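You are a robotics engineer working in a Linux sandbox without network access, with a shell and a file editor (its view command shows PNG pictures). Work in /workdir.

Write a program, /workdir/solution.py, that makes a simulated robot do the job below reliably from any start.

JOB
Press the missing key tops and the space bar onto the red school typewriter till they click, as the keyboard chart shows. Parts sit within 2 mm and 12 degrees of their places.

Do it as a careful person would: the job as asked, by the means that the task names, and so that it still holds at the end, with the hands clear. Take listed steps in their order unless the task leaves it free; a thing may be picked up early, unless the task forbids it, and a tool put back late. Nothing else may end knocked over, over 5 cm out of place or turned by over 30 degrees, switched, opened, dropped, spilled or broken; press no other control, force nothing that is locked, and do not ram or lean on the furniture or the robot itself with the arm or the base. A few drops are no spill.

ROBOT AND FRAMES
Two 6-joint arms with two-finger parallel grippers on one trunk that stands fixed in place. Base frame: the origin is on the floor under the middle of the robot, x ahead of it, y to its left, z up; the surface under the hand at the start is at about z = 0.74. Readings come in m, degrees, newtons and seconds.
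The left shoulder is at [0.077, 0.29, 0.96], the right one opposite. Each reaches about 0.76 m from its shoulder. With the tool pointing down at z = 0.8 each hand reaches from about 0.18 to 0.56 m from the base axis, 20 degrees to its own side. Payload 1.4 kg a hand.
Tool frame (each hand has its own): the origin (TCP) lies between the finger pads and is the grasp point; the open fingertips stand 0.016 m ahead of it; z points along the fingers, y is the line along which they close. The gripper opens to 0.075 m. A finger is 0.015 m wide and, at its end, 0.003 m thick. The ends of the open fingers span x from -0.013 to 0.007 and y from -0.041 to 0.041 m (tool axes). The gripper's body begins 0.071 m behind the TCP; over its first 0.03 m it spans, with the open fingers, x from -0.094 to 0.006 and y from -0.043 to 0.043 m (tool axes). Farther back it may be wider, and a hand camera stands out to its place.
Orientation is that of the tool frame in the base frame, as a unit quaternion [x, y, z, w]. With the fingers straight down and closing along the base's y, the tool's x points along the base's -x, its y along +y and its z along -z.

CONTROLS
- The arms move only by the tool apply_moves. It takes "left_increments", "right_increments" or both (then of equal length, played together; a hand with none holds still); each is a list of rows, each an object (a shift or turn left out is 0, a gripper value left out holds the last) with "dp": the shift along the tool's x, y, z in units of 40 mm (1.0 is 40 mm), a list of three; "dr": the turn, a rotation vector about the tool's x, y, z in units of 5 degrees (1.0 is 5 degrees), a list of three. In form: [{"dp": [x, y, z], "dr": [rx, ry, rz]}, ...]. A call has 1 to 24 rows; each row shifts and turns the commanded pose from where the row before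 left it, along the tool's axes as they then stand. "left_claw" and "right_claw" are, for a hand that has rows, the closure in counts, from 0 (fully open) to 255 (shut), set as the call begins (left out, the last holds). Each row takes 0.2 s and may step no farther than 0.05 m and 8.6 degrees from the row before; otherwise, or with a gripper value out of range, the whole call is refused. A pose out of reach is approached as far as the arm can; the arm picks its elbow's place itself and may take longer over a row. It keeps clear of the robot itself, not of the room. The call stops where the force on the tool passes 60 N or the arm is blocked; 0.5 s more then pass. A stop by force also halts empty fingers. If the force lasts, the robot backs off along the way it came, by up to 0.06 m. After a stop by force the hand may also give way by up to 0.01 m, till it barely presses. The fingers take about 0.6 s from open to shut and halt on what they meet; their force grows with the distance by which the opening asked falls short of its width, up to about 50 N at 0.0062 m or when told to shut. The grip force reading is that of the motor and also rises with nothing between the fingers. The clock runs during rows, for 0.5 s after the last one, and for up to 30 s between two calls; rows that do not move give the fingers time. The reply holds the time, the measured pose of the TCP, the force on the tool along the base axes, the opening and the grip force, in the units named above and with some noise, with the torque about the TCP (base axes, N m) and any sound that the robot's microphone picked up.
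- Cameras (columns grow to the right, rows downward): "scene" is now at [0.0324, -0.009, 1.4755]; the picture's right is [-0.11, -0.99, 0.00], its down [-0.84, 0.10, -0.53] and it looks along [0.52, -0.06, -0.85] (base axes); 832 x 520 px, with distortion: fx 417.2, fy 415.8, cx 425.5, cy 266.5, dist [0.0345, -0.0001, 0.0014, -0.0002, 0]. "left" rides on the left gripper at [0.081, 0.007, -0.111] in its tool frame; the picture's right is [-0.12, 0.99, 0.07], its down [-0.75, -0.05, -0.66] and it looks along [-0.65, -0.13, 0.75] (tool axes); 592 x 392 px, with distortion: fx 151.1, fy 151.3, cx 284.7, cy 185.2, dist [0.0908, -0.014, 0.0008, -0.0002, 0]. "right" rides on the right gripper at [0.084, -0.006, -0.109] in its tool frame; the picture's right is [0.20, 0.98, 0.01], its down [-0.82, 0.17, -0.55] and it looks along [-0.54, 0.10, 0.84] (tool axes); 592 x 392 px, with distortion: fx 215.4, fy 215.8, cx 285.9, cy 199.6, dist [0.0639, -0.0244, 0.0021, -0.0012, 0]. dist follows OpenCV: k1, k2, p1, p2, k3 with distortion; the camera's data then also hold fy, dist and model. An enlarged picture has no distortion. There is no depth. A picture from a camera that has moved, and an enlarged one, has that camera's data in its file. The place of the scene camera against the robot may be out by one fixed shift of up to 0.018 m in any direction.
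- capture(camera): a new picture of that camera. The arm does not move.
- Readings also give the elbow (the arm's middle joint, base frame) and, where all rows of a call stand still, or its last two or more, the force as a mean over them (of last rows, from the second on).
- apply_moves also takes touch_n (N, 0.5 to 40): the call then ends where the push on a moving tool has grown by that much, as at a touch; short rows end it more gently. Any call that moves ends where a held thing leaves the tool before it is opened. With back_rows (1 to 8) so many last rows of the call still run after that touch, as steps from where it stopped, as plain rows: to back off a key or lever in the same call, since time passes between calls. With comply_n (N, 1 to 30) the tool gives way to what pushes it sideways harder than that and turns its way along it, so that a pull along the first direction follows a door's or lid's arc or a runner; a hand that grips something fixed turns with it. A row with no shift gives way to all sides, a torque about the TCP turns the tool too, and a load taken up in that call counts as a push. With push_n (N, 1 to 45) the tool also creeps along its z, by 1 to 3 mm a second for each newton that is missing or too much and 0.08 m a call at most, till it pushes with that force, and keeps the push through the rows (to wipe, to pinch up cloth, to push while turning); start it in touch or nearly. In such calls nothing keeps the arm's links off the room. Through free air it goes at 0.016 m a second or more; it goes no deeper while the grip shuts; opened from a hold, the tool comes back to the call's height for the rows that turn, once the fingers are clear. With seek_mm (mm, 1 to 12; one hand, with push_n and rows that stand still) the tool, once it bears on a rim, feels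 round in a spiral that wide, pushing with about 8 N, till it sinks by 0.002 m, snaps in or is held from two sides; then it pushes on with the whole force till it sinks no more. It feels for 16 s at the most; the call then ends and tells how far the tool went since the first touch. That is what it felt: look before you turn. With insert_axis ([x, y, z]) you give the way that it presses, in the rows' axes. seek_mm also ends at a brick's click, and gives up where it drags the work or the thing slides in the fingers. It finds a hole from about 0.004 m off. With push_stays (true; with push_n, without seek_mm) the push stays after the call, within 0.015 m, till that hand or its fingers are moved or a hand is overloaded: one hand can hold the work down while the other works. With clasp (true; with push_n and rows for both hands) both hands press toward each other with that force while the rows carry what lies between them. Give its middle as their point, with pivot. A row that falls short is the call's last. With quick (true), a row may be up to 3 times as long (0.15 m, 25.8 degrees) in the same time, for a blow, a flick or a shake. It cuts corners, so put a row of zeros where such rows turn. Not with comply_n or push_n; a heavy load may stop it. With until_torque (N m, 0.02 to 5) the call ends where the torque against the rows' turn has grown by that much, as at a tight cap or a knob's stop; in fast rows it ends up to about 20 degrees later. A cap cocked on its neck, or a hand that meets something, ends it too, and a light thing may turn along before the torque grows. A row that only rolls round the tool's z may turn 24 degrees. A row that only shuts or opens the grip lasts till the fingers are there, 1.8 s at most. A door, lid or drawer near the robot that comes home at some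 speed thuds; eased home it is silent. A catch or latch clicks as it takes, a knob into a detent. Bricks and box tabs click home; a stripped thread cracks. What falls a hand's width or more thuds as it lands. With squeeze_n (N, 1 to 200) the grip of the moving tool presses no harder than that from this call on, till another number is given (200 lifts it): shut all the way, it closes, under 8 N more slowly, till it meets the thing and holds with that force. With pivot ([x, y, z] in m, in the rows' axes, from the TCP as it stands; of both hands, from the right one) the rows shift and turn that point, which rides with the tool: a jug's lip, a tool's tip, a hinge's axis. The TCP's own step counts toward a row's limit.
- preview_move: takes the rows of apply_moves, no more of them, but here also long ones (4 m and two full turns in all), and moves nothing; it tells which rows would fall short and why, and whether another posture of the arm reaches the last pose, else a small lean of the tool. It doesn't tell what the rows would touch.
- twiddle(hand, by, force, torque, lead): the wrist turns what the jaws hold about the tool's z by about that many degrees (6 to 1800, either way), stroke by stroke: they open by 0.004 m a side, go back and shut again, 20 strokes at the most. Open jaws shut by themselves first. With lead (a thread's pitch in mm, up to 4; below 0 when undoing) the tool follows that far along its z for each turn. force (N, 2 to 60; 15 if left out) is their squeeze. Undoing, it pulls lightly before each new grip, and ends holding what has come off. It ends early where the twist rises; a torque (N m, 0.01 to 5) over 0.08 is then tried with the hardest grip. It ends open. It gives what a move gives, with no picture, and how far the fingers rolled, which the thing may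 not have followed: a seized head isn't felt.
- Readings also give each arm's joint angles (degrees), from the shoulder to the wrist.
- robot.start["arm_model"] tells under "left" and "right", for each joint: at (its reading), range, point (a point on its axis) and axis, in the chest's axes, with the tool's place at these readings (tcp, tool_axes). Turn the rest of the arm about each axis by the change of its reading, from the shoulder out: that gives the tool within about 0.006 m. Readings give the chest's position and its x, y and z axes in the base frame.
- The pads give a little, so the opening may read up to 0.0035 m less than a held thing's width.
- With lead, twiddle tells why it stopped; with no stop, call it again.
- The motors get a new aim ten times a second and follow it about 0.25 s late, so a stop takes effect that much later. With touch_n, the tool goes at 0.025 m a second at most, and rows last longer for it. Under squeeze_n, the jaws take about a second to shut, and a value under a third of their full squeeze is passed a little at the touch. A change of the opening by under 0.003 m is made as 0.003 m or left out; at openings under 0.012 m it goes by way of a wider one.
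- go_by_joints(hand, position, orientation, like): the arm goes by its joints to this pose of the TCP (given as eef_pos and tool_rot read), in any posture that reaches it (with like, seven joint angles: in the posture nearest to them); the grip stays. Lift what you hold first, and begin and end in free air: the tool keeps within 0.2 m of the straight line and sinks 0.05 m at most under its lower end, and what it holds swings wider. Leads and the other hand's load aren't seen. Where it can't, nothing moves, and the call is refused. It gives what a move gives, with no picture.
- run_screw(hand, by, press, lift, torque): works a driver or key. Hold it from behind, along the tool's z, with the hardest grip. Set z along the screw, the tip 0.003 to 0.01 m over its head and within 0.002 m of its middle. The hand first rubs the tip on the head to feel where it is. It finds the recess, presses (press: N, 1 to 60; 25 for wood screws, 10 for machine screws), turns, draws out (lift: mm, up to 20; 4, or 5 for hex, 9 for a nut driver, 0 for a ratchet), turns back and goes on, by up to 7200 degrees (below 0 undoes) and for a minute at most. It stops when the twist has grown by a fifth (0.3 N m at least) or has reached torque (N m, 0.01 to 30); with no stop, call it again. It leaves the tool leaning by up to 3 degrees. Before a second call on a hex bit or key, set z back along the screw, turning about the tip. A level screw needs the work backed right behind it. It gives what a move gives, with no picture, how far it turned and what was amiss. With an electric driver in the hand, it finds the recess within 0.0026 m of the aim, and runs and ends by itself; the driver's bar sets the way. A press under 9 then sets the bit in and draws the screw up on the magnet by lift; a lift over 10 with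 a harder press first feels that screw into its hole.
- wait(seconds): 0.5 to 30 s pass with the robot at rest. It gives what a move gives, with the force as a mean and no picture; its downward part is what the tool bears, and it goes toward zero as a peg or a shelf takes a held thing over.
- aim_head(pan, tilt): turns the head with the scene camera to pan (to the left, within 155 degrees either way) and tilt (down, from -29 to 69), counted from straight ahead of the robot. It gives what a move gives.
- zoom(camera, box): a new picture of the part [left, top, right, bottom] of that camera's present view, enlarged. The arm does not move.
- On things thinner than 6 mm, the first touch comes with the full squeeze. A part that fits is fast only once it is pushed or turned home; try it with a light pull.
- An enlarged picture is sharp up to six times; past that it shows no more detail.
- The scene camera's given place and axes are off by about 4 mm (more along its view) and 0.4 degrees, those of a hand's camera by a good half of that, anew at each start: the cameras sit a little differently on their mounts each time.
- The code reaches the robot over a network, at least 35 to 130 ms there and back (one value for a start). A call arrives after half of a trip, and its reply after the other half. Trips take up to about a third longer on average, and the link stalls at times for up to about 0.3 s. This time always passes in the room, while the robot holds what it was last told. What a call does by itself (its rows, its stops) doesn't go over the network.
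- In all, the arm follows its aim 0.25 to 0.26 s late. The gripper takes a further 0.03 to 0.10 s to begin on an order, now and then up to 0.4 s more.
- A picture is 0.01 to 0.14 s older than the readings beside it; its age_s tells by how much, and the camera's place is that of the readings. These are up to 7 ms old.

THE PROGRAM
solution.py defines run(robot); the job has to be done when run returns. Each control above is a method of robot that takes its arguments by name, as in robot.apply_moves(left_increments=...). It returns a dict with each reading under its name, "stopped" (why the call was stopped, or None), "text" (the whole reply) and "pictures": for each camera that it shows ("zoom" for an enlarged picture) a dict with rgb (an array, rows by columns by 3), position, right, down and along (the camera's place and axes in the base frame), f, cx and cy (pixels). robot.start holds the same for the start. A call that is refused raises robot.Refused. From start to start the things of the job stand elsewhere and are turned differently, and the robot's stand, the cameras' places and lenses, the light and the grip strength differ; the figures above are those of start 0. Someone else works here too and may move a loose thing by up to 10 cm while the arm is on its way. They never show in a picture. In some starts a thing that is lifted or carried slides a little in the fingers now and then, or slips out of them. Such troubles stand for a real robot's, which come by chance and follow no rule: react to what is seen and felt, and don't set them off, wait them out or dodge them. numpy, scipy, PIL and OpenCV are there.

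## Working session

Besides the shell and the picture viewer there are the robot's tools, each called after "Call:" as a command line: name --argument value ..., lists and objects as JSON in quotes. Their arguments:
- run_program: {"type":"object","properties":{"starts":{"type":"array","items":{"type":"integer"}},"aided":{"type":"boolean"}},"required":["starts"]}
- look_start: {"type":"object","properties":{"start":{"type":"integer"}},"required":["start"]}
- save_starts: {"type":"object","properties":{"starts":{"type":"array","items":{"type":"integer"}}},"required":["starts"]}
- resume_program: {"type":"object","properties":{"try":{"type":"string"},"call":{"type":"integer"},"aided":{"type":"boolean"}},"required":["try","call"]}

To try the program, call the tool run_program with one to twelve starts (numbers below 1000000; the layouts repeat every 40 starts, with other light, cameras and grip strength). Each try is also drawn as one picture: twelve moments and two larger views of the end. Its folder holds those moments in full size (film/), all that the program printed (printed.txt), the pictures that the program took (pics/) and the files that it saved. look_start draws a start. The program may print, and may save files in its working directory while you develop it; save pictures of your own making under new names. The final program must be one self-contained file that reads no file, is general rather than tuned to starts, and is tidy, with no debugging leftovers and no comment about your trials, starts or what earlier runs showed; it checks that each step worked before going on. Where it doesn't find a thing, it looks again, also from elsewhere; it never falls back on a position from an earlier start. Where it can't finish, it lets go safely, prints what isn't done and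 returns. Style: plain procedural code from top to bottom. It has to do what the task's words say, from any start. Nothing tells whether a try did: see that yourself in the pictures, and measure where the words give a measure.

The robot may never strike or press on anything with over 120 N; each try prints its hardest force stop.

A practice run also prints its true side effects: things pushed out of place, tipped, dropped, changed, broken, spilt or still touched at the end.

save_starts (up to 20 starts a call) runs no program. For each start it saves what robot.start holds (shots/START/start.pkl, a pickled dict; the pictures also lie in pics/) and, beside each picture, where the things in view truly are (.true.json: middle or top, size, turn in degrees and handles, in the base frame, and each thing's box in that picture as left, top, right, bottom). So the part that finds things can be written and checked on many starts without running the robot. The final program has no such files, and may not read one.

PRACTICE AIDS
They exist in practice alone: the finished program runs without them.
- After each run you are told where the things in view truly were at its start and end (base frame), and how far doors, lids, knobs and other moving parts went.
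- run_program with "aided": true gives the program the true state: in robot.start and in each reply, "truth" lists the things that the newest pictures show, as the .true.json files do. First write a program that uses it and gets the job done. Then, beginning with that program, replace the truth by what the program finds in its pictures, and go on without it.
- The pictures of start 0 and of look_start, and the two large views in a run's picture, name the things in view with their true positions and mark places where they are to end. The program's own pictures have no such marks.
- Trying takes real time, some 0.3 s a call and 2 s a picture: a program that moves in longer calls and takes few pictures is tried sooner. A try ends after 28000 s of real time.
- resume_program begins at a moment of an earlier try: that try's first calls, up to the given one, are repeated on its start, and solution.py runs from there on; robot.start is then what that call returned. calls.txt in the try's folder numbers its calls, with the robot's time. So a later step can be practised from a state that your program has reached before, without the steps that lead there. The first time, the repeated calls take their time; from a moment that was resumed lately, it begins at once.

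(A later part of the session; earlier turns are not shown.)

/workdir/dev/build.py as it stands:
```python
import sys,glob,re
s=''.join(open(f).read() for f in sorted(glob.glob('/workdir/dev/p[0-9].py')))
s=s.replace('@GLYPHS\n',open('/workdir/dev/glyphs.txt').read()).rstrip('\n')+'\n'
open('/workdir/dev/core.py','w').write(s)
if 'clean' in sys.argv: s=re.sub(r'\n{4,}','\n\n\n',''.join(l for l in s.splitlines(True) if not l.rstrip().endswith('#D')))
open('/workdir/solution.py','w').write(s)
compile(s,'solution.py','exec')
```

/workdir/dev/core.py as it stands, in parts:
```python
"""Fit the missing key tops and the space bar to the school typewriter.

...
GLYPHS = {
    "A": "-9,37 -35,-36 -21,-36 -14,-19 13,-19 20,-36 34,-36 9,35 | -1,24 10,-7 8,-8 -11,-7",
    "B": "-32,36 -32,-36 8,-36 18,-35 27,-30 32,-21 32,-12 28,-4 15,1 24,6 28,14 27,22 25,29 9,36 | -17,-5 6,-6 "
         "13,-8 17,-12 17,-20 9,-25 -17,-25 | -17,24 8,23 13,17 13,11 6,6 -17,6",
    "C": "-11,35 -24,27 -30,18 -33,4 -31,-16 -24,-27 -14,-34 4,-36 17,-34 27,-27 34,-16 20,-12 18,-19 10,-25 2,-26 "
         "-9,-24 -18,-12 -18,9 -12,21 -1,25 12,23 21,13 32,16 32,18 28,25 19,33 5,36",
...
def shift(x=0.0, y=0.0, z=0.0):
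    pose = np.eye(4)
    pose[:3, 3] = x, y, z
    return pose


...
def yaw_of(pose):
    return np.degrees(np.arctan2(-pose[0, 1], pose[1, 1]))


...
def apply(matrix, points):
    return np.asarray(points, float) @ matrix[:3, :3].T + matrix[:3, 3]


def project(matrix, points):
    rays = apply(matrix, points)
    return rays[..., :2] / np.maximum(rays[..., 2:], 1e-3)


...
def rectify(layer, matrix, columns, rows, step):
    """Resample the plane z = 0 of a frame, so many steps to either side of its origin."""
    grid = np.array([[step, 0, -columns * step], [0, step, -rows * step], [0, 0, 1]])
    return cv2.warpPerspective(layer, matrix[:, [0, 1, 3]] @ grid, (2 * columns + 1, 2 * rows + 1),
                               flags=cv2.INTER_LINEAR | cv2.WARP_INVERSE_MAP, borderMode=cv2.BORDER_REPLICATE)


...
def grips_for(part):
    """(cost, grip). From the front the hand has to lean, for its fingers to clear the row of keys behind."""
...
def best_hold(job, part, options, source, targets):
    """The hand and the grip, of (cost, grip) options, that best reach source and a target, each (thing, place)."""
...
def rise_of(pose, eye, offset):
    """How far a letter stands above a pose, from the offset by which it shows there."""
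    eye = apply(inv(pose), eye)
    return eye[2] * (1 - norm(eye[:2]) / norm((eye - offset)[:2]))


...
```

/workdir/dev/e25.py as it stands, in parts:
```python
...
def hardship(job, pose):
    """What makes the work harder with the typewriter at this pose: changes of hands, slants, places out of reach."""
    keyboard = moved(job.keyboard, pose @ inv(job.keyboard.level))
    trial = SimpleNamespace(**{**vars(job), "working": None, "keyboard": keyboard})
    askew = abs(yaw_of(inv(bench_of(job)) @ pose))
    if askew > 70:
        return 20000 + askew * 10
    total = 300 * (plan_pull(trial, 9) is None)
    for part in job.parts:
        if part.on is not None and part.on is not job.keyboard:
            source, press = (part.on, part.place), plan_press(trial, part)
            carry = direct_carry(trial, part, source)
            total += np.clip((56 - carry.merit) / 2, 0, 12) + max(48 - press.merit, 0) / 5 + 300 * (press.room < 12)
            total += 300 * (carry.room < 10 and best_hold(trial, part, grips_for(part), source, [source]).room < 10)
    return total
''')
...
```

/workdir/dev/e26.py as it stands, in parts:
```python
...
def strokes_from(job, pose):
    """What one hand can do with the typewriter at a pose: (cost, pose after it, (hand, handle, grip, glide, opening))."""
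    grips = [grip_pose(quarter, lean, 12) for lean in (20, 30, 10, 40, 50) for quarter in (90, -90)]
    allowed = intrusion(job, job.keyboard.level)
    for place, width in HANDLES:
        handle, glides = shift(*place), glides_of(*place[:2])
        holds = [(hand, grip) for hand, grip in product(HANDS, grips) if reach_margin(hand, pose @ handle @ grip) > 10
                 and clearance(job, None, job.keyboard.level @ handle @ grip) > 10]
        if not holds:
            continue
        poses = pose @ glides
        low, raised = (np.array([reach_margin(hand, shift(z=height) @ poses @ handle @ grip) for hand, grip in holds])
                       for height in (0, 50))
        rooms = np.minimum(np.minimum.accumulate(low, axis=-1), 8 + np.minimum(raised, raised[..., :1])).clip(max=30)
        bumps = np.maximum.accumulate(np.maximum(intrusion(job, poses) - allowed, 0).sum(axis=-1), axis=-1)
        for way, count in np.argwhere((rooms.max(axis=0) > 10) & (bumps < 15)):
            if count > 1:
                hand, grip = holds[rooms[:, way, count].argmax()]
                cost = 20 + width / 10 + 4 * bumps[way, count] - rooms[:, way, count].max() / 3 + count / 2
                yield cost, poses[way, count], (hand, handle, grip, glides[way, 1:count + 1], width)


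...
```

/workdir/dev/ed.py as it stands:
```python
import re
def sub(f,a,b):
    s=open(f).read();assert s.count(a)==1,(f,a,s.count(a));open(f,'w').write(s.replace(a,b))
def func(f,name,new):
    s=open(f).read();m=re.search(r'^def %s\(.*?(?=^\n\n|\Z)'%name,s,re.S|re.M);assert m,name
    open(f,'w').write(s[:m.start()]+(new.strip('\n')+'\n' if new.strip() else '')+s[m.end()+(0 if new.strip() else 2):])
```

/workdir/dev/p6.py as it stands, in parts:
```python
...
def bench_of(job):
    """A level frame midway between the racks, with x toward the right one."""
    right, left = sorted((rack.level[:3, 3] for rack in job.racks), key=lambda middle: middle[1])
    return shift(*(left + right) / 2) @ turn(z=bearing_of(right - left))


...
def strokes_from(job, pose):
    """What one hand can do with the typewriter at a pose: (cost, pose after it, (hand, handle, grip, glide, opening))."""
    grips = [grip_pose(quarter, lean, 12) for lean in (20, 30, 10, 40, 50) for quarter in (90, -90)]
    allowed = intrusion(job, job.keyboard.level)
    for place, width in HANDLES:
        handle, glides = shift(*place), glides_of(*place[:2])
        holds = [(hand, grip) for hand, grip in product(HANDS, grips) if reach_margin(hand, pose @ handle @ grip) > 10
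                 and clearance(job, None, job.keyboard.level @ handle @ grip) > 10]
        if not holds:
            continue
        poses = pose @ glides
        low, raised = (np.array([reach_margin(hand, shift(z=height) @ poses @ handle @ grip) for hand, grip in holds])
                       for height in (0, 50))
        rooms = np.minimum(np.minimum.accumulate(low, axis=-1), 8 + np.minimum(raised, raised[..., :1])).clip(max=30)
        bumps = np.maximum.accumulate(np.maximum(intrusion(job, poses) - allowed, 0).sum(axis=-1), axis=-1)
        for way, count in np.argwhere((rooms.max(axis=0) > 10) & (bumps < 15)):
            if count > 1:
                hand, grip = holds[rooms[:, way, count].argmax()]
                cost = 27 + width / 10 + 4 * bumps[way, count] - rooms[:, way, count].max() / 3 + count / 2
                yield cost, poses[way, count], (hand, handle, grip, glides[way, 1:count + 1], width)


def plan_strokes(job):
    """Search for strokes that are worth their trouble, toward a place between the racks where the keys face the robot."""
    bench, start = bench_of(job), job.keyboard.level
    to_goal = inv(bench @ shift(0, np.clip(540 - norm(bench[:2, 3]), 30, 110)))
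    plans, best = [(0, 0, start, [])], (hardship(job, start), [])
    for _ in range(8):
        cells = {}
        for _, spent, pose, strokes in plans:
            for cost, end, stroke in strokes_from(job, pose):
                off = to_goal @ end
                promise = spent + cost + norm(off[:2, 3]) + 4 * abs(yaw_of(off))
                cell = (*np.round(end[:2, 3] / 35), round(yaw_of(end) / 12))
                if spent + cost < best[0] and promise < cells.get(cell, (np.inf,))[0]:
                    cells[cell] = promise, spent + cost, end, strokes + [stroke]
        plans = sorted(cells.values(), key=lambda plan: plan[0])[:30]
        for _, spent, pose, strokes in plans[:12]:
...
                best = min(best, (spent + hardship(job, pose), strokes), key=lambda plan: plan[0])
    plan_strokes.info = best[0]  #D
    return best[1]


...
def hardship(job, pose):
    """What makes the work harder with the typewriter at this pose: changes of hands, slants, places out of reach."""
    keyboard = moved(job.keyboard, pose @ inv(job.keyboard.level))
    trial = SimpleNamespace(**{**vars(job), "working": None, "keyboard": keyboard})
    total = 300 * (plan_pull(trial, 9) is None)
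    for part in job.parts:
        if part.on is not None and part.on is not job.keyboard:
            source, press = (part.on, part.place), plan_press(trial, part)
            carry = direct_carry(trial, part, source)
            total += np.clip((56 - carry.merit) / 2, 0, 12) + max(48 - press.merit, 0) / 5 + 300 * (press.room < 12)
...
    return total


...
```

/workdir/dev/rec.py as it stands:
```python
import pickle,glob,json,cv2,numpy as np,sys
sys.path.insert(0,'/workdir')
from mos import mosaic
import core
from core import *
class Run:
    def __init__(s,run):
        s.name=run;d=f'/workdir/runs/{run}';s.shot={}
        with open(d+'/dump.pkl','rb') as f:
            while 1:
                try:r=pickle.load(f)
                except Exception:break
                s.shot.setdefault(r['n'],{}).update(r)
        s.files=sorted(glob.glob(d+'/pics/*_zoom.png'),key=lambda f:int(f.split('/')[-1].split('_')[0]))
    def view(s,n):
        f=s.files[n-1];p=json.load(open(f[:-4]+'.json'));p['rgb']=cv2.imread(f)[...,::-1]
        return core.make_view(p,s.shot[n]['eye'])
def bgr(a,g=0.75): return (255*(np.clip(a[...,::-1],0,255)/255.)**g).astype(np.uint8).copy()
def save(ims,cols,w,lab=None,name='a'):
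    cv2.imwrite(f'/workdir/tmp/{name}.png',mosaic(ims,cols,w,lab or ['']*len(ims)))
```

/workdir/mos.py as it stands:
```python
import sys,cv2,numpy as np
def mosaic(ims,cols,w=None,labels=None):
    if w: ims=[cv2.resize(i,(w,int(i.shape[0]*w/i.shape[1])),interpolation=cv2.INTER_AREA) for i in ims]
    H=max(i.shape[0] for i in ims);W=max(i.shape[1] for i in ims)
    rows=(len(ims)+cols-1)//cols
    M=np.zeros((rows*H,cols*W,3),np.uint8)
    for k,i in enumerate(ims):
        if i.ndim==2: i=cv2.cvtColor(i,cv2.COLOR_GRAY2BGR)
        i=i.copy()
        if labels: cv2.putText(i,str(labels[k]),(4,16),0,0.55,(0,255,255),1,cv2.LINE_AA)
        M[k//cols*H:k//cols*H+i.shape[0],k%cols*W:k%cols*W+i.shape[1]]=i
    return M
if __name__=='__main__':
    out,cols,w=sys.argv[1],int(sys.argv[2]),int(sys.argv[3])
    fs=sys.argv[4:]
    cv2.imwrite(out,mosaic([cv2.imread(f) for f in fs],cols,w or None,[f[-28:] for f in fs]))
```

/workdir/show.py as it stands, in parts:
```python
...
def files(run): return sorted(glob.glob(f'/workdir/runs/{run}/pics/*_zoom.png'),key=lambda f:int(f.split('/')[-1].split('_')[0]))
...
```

```bash
cd /workdir/dev; cat > e27.py <<'E'
from ed import *
sub('p6.py','''    askew = abs(yaw_of(inv(bench_of(job)) @ pose))
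    if askew > 70:
        return 20000 + askew * 10
''','')
sub('p6.py','''            total += 300 * (carry.room < 10 and best_hold(trial, part, grips_for(part), source, [source]).room < 10)
''','''            if carry.room < 10 and part.name in GLYPHS:
                total += 300 * (best_hold(trial, part, grips_for(part), source, [source]).room < 10)
''')
sub('p6.py','''            best = min(best, (spent + hardship(job, pose), strokes), key=lambda plan: plan[0])
''','''            if abs(yaw_of(to_goal @ pose)) < 60 and spent < best[0]:
                best = min(best, (spent + hardship(job, pose), strokes), key=lambda plan: plan[0])
''')
sub('p6.py','cost = 20 + width / 10','cost = 27 + width / 10')
E
python3 e27.py; python3 build.py; (python3 tp.py 14 34 21 > /tmp/a.txt & python3 tp.py 23 24 28 30; wait; cat /tmp/a.txt)
```

```text
23 126 | r8,-139 q90 l20 n5/1>(567,-86,-4) i11 => 30 sp pull 25 6s
24 419 | l8,-139 q-90 l20 n6/1>(583,78,12) i5 => 19 sp pull 80 4s
28 105 | l8,-139 q-90 l40 n5/1>(547,-51,-2) i33 => 18 sp pull 25 5s
30 385 | l8,-139 q-90 l20 n3/1>(584,95,17) i0 => 21 sp pull 0 6s
14 119 => 119 sp B C X F A pull 0 10s
34 79 | l-95,133 q-90 l40 n6/1>(560,48,38) i0 => 41  pull 0 7s
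21 96 | l8,-139 q-90 l40 n4/2>(665,-13,0) i1 | l8,-139 q-90 l40 n4/1>(585,-14,0) i2 => 13 sp pull 25 6s
```

```bash
cd /workdir; grep -l "left the tool\|slipped" runs/*/log.txt | tr '\n' ' '; echo; for r in 023_start34 024_start55 024_start60; do echo $r; grep -m1 -B4 -A1 "left the tool" runs/$r/log.txt | sed -E "s/ +/ /g" | cut -c1-190; done; python3 - <<'E'
import sys;sys.path.insert(0,'/workdir/dev')
from rec import *
ims=[];lab=[]
for run,name in (('023_start34','letter s'),('024_start55','letter n'),('024_start60','space bar')):
    R=Run(run);c=[]
    for n,s in R.shot.items():
        for t in s.get('truth') or []:
            if name in t['name']: c.append((n,t))
    last=c[-1][1];print(run,last);c=[(n,t) for n,t in c if norm(np.subtract(t['centre'],last['centre']))<0.002]
    good=[]
    for n,t in c:
        if n>len(R.files): continue
        p=json.load(open(R.files[n-1][:-4]+'.json'));q=apply(inv(R.shot[n]['eye']),np.array(t['centre'])*1000);u=q[:2]/q[2]*p['f']+[p['cx'],p['cy']]
        if 60<u[0]<530 and 60<u[1]<260: good.append((n,u))
    for n,u in good[::max(1,len(good)//4)][:4]:
        ims.append(cv2.getRectSubPix(bgr(R.view(n).rgb),(260,180),tuple(u)));lab.append(str(n))
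save(ims,4,400,lab)
E
```

```text
runs/017_start10/log.txt runs/022_start24/log.txt runs/023_start34/log.txt runs/024_start43/log.txt runs/024_start48/log.txt runs/024_start55/log.txt runs/024_start60/log.txt runs/024_start70/log.txt runs/027_start60/log.txt runs/027_start70/log.txt 
023_start34
 791.5 on peg 0.98 [-0.61 -0.05 0. ]
 793.4 align 9 [-1.78 -1.22 1.15] [ 0.01 0.02 -0.08] #321 (7, 8, 67, 68, 0.15) [0.9, 0.6, -0.8] m1 a0
 795.0 align 0 [ 0.12 -0.33 0.28] [ 0.02 0.04 -0.09] #322 (7, 8, 66, 66, 0.14) [0.3, 0.3, -0.8] m1 a0
 797.8 gripped 12.6 12.54 9.5 [ 2.18 0.25 12.62] [-0.01 -0.03 -0.1 ] #323 (7, 8, 67, 67, 0.15) [-0.5, -0.1, 0.1]
 804.2 ! {'stopped': 'stopped in row 17 (left hand): the held thing left the tool; '}
 804.2 SETBACK the hand did not get there
024_start55
 311.4 align 0 [ 0.44 0.21 -0.26] [ 0.18 -0.18 -0.19] #147 (8, 9, 47, 49, 0.05) [-0.2, 0.0, 0.1] m1 a2
 314.1 gripped 13.8 13.52 6.3 [ 3.63 0.36 12.05] [0.06 0.35 0.19] #148 (7, 9, 46, 47, 0.05) [-0.0, -0.0, 0.2]
 319.5 approach 45 #149 (22, 22, 0, 0, 0.07) [-0.2, -4.2, -2.8]
 319.5 held #150 13.3 8.3 0.79 [-0.87 -2.98 0. ]
 321.8 ! {'stopped': 'stopped in row 6 (left hand): the held thing left the tool; '}
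 321.8 align 16 [-3.21 -1.25 0.93] [0.07 0.13 0.31] #151 (20, 20, 0, 0, 0.07) [1.2, 1.5, -0.5] m1 a0
024_start60
 216.8 LOST #113 (1, 1, 0, 0, 22.94) None
 217.7 LOST #114 (1, 1, 0, 0, 22.94) None
 217.7 at handle [ 0.11 -0.14 0.06] [-0.1, 0.0, 0.4] #114 (1, 1, 0, 0, 22.94) None
 220.7 handle 10.1 [-2.2, -1.5, 1.2]
 224.1 ! {'stopped': 'stopped in row 13 (right hand): the held thing left the tool; '}
 224.1 dragged [ 3.31 -5.93 0.18] [ 1.13 0.68 -1.05] 0.0 [-0.1, -0.1, 0.0] [-0.01, -0.01, -0.03]
023_start34 {'name': 'letter s key top', 'centre': [0.368, -0.117, 0.74], 'size': [0.015, 0.013, 0.01], 'yaw': -128.0, 'tilt': 0, 'foot_top_z': [0.735, 0.745]}
024_start55 {'name': 'letter n key top', 'centre': [0.526, -0.003, 0.778], 'size': [0.014, 0.013, 0.01], 'yaw': -12.0, 'tilt': 180, 'foot_top_z': [0.773, 0.783]}
024_start60 {'name': 'space bar', 'centre': [0.489, -0.255, 0.771], 'size': [0.125, 0.015, 0.011], 'yaw': -127.0, 'tilt': 82, 'foot_top_z': [0.744, 0.799]}
```

View /workdir/tmp/a.png

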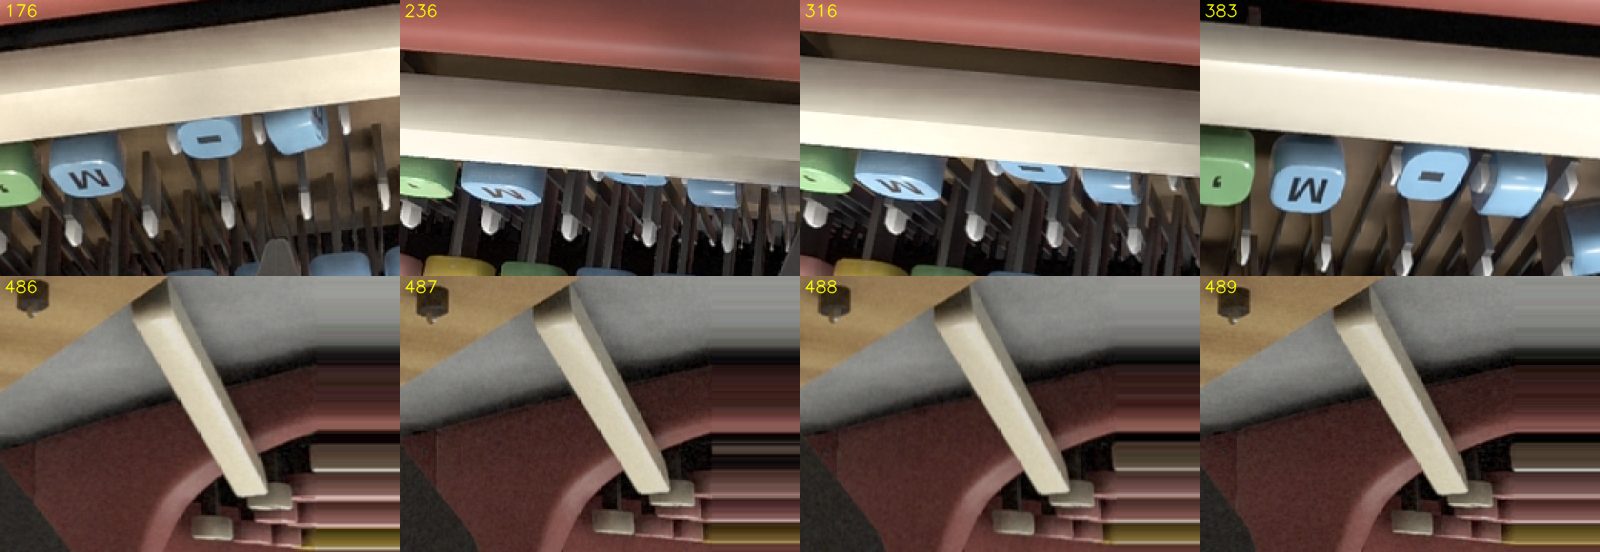

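```bash
cd /workdir; python3 - <<'E'
import re,glob,numpy as np
tot=0;runs=0
for d in sorted(glob.glob('runs/0[12][0-9]_*/log.txt')):
    t=open(d).read();out=[];k=0
    for b in re.split(r'\n(?= *[\d.]+ (?:PART|PRESS|STROKES|FETCH))',t)[1:]:
        g=re.search(r'([\d.]+) +gripped (\S+)',b)
        if not g: continue
        tot+=1;k+=1;b2=b[g.start():]
        h=re.findall(r'([\d.]+) +held #\d+ (\S+) \S+ (\S+) \[ *(\S+) +(\S+)',b2);l=re.search(r'([\d.]+) +! .*left the tool',b2)
        big=[x for x in h if float(x[2])>.6 and np.hypot(float(x[3]),float(x[4]))>0.9]
        if big or l: out.append('%d:%s'%(k,b.split()[2])+''.join(' %.0fs(%s,%s)'%(float(x[0])-float(g[1]),x[3],x[4]) for x in h[:2])+(' OUT@%.1f'%(float(l[1])-float(g[1])) if l else ''))
    runs+=k>12
    if out: print(d.split('/')[1],' | '.join(out)[:230])
print(tot,runs)
E
```

```text
017_start10 7:V OUT@1.0
018_start1 7:X 9s(0.09,0.9) | 10:L 13s(0.92,0.01)
018_start2 8:X 14s(0.06,-4.17) | 10:SHIFT 9s(-0.54,-4.) | 11:L 11s(-0.18,0.95) | 12:L 8s(-0.01,-1.27) | 15:H 12s(-0.13,0.9) | 19:S 8s(-0.74,-4.)
018_start4 3:N 12s(-0.12,2.97) | 5:V 9s(-0.37,0.84) | 10:J 10s(-0.08,1.14)
018_start40 5:B 8s(0.33,-3.16) | 7:C 8s(-0.17,1.07) | 17:D 12s(0.05,3.78)
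018_start45 6:X 12s(0.24,-3.45)
020_start2008 4:B 5s(0.01,1.35) 12s(0.11,-0.08) | 6:C 5s(-0.2,1.42) 15s(0.13,0.05) | 11:L 4s(0.36,-1.93) 9s(-0.07,0.53) | 12:K 4s(-0.21,1.53) 15s(-0.2,0.11) | 13:K 4s(0.11,-1.56) 11s(-0.05,-0.06) | 19:S 4s(-0.16,1.) 8s(-8.39,-4.36)
020_start7018 4:N 5s(-0.5,-1.07) 9s(-0.46,0.84) | 5:B 5s(-0.02,0.92) 10s(0.02,-0.03) | 10:SHIFT 5s(-0.38,-3.07) 8s(-0.06,0.03) | 11:L 5s(-0.16,1.06) 10s(-0.35,-0.12) | 12:L 4s(0.13,-0.92) 11s(0.,-0.11) | 13:K 5s(-0.11,2.52) 10s(-0.26,0.02) | 14
022_start24 3:C 5s(0.45,-6.6) 12s(-7.95,-1.07) | 4:X 5s(-0.1,2.36) 25s(8.48,-4.96) | 5:X 5s(-0.05,0.65) 10s(-0.01,0.01) | 6:J 5s(0.24,-4.34) 10s(-7.48,-6.6) | 7:H 6s(-0.07,1.22) 12s(-0.03,1.81) | 9:F OUT@4.1 | 12:N 10s(-0.32,0.94) 13s(-0.4,0.
022_start27 2:K 6s(-0.16,1.38) 14s(-0.42,-0.31)
023_start14 2:B 7s(1.14,0.31) 13s(-0.12,0.24) | 5:F 7s(-1.72,0.06) 12s(0.14,0.12) | 6:F 4s(-0.32,-1.09) 7s(-0.16,-0.) | 8:A 4s(-0.41,-1.39) 9s(-0.29,0.12) | 10:N 6s(-0.14,2.37) 10s(-0.42,0.04) | 17:D 6s(-0.2,0.9) 11s(-0.29,0.02)
023_start16 5:X 4s(-0.45,-1.43) 10s(-0.27,-0.07) | 9:N 6s(-0.38,1.17) 12s(-0.52,0.64)
023_start2008 1:A 6s(-0.09,1.48) 9s(-0.05,-0.28) | 5:N 5s(-0.43,0.88) 9s(-0.36,0.03) | 9:X 5s(-0.05,1.51) 12s(0.1,0.13) | 11:SHIFT 4s(0.,1.3) 14s(-0.03,-0.05) | 12:L 6s(-0.06,1.08) 12s(-0.04,0.09) | 13:K 5s(-0.08,1.37) 10s(-0.01,0.3)
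023_start21 10:M 5s(-0.03,1.4) 8s(0.13,0.16) | 22:S 5s(-0.24,1.8) 10s(-0.15,-0.04)
023_start24 1:A 5s(-0.04,1.73) 12s(-0.13,0.1) | 3:N 6s(-0.69,-8.01) 13s(-0.71,-7.66) | 6:L 5s(-0.01,1.) 9s(0.07,0.14) | 16:F 6s(8.5,-7.16) 11s(8.61,-6.95)
023_start27 8:N 5s(-0.27,1.63) 8s(-0.31,1.38)
023_start3 4:B 6s(-0.98,0.26) 10s(0.1,0.32) | 8:X 7s(-1.17,0.16) 18s(-0.,0.18)
023_start30 2:A 5s(-0.11,0.91) 9s(-7.89,-1.89) | 4:N 5s(-0.46,1.83) 14s(-0.55,1.01) | 6:V 6s(-0.14,1.98) 13s(0.12,0.79) | 11:L 6s(-0.01,1.9) 10s(-0.05,0.25) | 16:F 6s(8.41,-7.58) 10s(8.59,-7.58) | 17:D 5s(-0.26,1.41) 9s(-0.41,-0.08)
023_start34 13:J 6s(0.03,1.87) 10s(0.08,0.04) | 18:S OUT@6.4
024_start43 12:N 5s(-0.81,-3.27) 12s(-0.83,-3.38) | 15:SHIFT 5s(-0.08,1.18) 10s(-0.22,-0.03)
024_start48 5:N 5s(-0.41,1.14) 9s(-0.4,0.12) | 12:L 6s(-0.03,2.83) 11s(-0.15,1.22)
024_start50 11:B 5s(-0.06,1.03) 10s(-0.03,0.09) | 13:C 5s(-0.11,1.32) 10s(0.09,-0.01) | 20:G 5s(0.,6.32) 10s(-0.45,-0.32) | 22:S 5s(-0.05,2.09) 10s(-0.3,0.13)
024_start54 2:B 9s(1.47,0.28) 15s(0.,0.12) | 13:M 8s(5.95,0.67) 18s(0.,0.08) | 17:SHIFT 6s(-0.05,1.77) 10s(-0.24,-0.02) | 19:K 6s(-0.55,-3.64) 11s(-0.26,-0.08) | 22:G 6s(-0.23,-0.95) 10s(-0.15,-0.06)
024_start55 6:N 5s(-0.87,-2.98) OUT@7.7 | 8:V 5s(-0.39,0.5) 12s(-0.41,-0.1) | 9:C 5s(-0.08,1.) 12s(0.04,0.08) | 11:X 6s(-0.04,1.49) 14s(0.,0.) | 14:L 6s(-0.15,1.15) 9s(-0.28,0.99) | 15:K 5s(-0.29,0.87) 12s(-0.33,0.2) | 16:J 5s(-0.3,1.48) 9s(-
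024_start56 8:N 5s(-0.33,0.87) 8s(-0.32,-0.09) | 9:B 6s(-0.95,0.16) 12s(-0.02,0.24) | 17:H 6s(-1.32,0.) 11s(0.02,0.06) | 19:F 7s(-1.85,-0.01) 13s(-0.,0.1)
024_start60 1:space OUT@6.8 | 2:L 5s(-0.05,1.97) 10s(-0.04,0.46) | 3:L 4s(0.53,-3.51) 14s(0.16,0.01) | 9:B 5s(0.01,2.24) 8s(0.18,0.03) | 12:X 6s(0.33,-2.32) 15s(0.01,0.12) | 18:F 6s(-0.01,3.11) 10s(0.36,-0.11) | 19:D 5s(-0.2,1.66) 9s(-0.14,0.
024_start64 11:SHIFT 4s(-0.01,1.17) 8s(-0.02,-0.06)
024_start67 3:A 4s(-0.21,1.3) 7s(-8.58,-4.71) | 13:N 4s(-0.18,1.) 8s(-0.3,-0.61) | 18:K 4s(-0.24,1.33) 11s(-0.34,-0.12) | 24:S 5s(-0.24,0.88) 11s(-0.24,0.02)
024_start69 2:L 5s(-0.09,1.8) 11s(0.,0.13) | 5:M 5s(-0.01,1.07) 11s(0.05,0.12) | 6:N 5s(-0.45,-5.34) 17s(-0.4,1.31) | 8:K 4s(0.01,0.28) 9s(0.01,-3.25) | 9:B 5s(0.13,-6.58) 9s(0.05,0.64) | 11:C 5s(0.05,1.64) 11s(0.05,-0.05) | 17:G 4s(-0.34,-5.
024_start70 17:F 6s(8.22,-7.44) 13s(-4.13,-4.27) | 19:S 5s(-0.21,1.12) 12s(-0.39,0.09)
024_start77 3:A 4s(-0.13,1.14) 12s(-0.17,0.36) | 17:D 5s(-0.15,2.92) 11s(-0.33,-0.01)
027_start43 5:SHIFT 7s(0.29,0.14) 12s(0.29,0.14) | 7:SHIFT 7s(0.68,0.12) 12s(0.64,0.13) | 9:SHIFT 6s(2.21,0.28) 12s(2.2,0.28) | 11:SHIFT 7s(0.13,0.11) 12s(0.13,0.11) | 23:SHIFT 5s(-0.04,0.95) 10s(-0.1,-0.07) | 32:A 5s(-0.33,1.14) 16s(-0.1,-0.
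027_start54 3:M 8s(0.92,0.13) 15s(0.16,0.11) | 4:N 6s(-0.03,1.92) 13s(-0.12,-0.33) | 7:B 8s(1.32,0.25) 13s(0.04,0.14) | 14:X 7s(1.09,0.25) 14s(-0.06,0.1) | 17:SHIFT 6s(-0.35,-4.15) 9s(0.02,-0.05) | 18:L 6s(-0.3,-3.65) 13s(-0.05,-0.12)
027_start55 7:C 5s(-0.08,1.23) 10s(-0.04,-0.07) | 8:X 6s(0.16,-3.86) 11s(-0.05,0.17) | 10:SHIFT 5s(-0.06,1.07) 8s(-0.17,-0.08)
027_start56 4:N 6s(-0.23,1.3) 9s(-0.17,-0.9) | 13:J 5s(-0.28,0.92) 10s(-0.21,-0.22) | 16:F 5s(0.,0.91) 13s(0.07,-0.07) | 19:A 6s(-0.33,2.) 10s(8.6,-1.91)
027_start60 3:M 5s(0.01,1.87) 8s(0.17,-0.04) | 4:B 5s(0.,1.34) 10s(0.08,-0.04) | 5:C 5s(-0.06,1.) 12s(-0.01,-0.05) | 6:X 6s(-0.01,1.07) 12s(0.13,-0.12) | 7:J 5s(0.15,0.93) 10s(0.16,0.01) | 9:F 6s(0.52,-3.46) 15s(0.15,0.21)
027_start64 4:SHIFT 5s(0.99,7.46) 12s(0.85,-7.99) | 6:N 6s(-0.43,1.06) 11s(-0.51,0.32) | 14:K 6s(-0.33,1.04) 10s(-0.28,0.51) | 16:H 5s(-0.,1.79) 12s(0.23,-2.35) | 18:F 5s(0.,-0.97) 12s(-0.11,0.02) | 19:D 5s(-0.53,-4.48) 10s(-0.28,0.6)
027_start67 4:N 4s(-0.13,0.94) 9s(-0.18,-0.46) | 8:F 5s(-0.04,1.91) 8s(-0.02,-0.1)
027_start70 4:N 5s(-0.53,0.9) 10s(-0.52,-0.34) | 8:X 6s(-0.12,1.05) 11s(-0.09,-0.13) | 19:A 6s(-8.18,-0.57) 11s(-4.,4.94)
027_start72 15:K 4s(-0.13,1.58) 12s(-0.23,0.16) | 20:F 5s(-0.08,2.1) 10s(0.02,-0.08) | 21:D 5s(-0.34,1.03) 14s(-8.44,-2.72)
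027_start74 9:Z 6s(-4.98,0.26) 11s(0.07,0.14) | 11:L 7s(3.94,-0.37) 12s(3.19,-0.34) | 13:J 6s(0.04,1.26) 10s(0.13,-0.01) | 16:F 5s(0.27,-0.12) 9s(0.52,-4.15)
027_start77 4:N 4s(-0.41,1.02) 10s(-0.44,0.16) | 19:D 5s(-0.3,1.48) 11s(-0.4,0.2)
1044 51
```

```bash
cd /workdir/dev; cat > t19.py <<'E'
from rec import *
R=Run('024_start55');ims=[]
def tri(obs):
    A=[];
    for n,u in obs:
        M=R.view(n).matrix@R.shot[n]['pose'];A+=[u[0]*M[2]-M[0],u[1]*M[2]-M[1]]
    A=np.array(A);return np.linalg.lstsq(A[:,:3],-A[:,3],rcond=None)[0]
v=R.view(383);s=R.shot[383];P=s.get('pose') if s.get('pose') is not None else R.shot[382]['pose']
ims.append(bgr(rectify(v.rgb,v.matrix@P@shift(-9,-104,34),150,150,0.1))[::-1].copy())
R=Run('027_start72')
c=[n for n,s in R.shot.items() if s.get('pose') is not None and not s['back']]
for n in (c[0],[n for n in c if R.shot[n]['centre'][0]>100][0],[n for n in c if R.shot[n]['centre'][0]<-90][0]):
    v=R.view(n);P=R.shot[n]['pose'];im=bgr(v.rgb)
    for q,w in (((88.7,-48.75,66.4),14.3),((73.9,-105.25,39.5),14.3),((112,-47,70),16.7),((-98,-47,70),16.7),((-100,-86,49),16.7),((118,-82,49),16.7)):
        cv2.polylines(im,[np.int32(project(v.matrix@P,np.add(q,[(-w/2,-6.5,0),(w/2,-6.5,0),(w/2,6.5,0),(-w/2,6.5,0)])))],True,(0,255,0))
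    ims.append(im)
save(ims,4,480)
E
python3 t19.py
```

```text
(no output)
```

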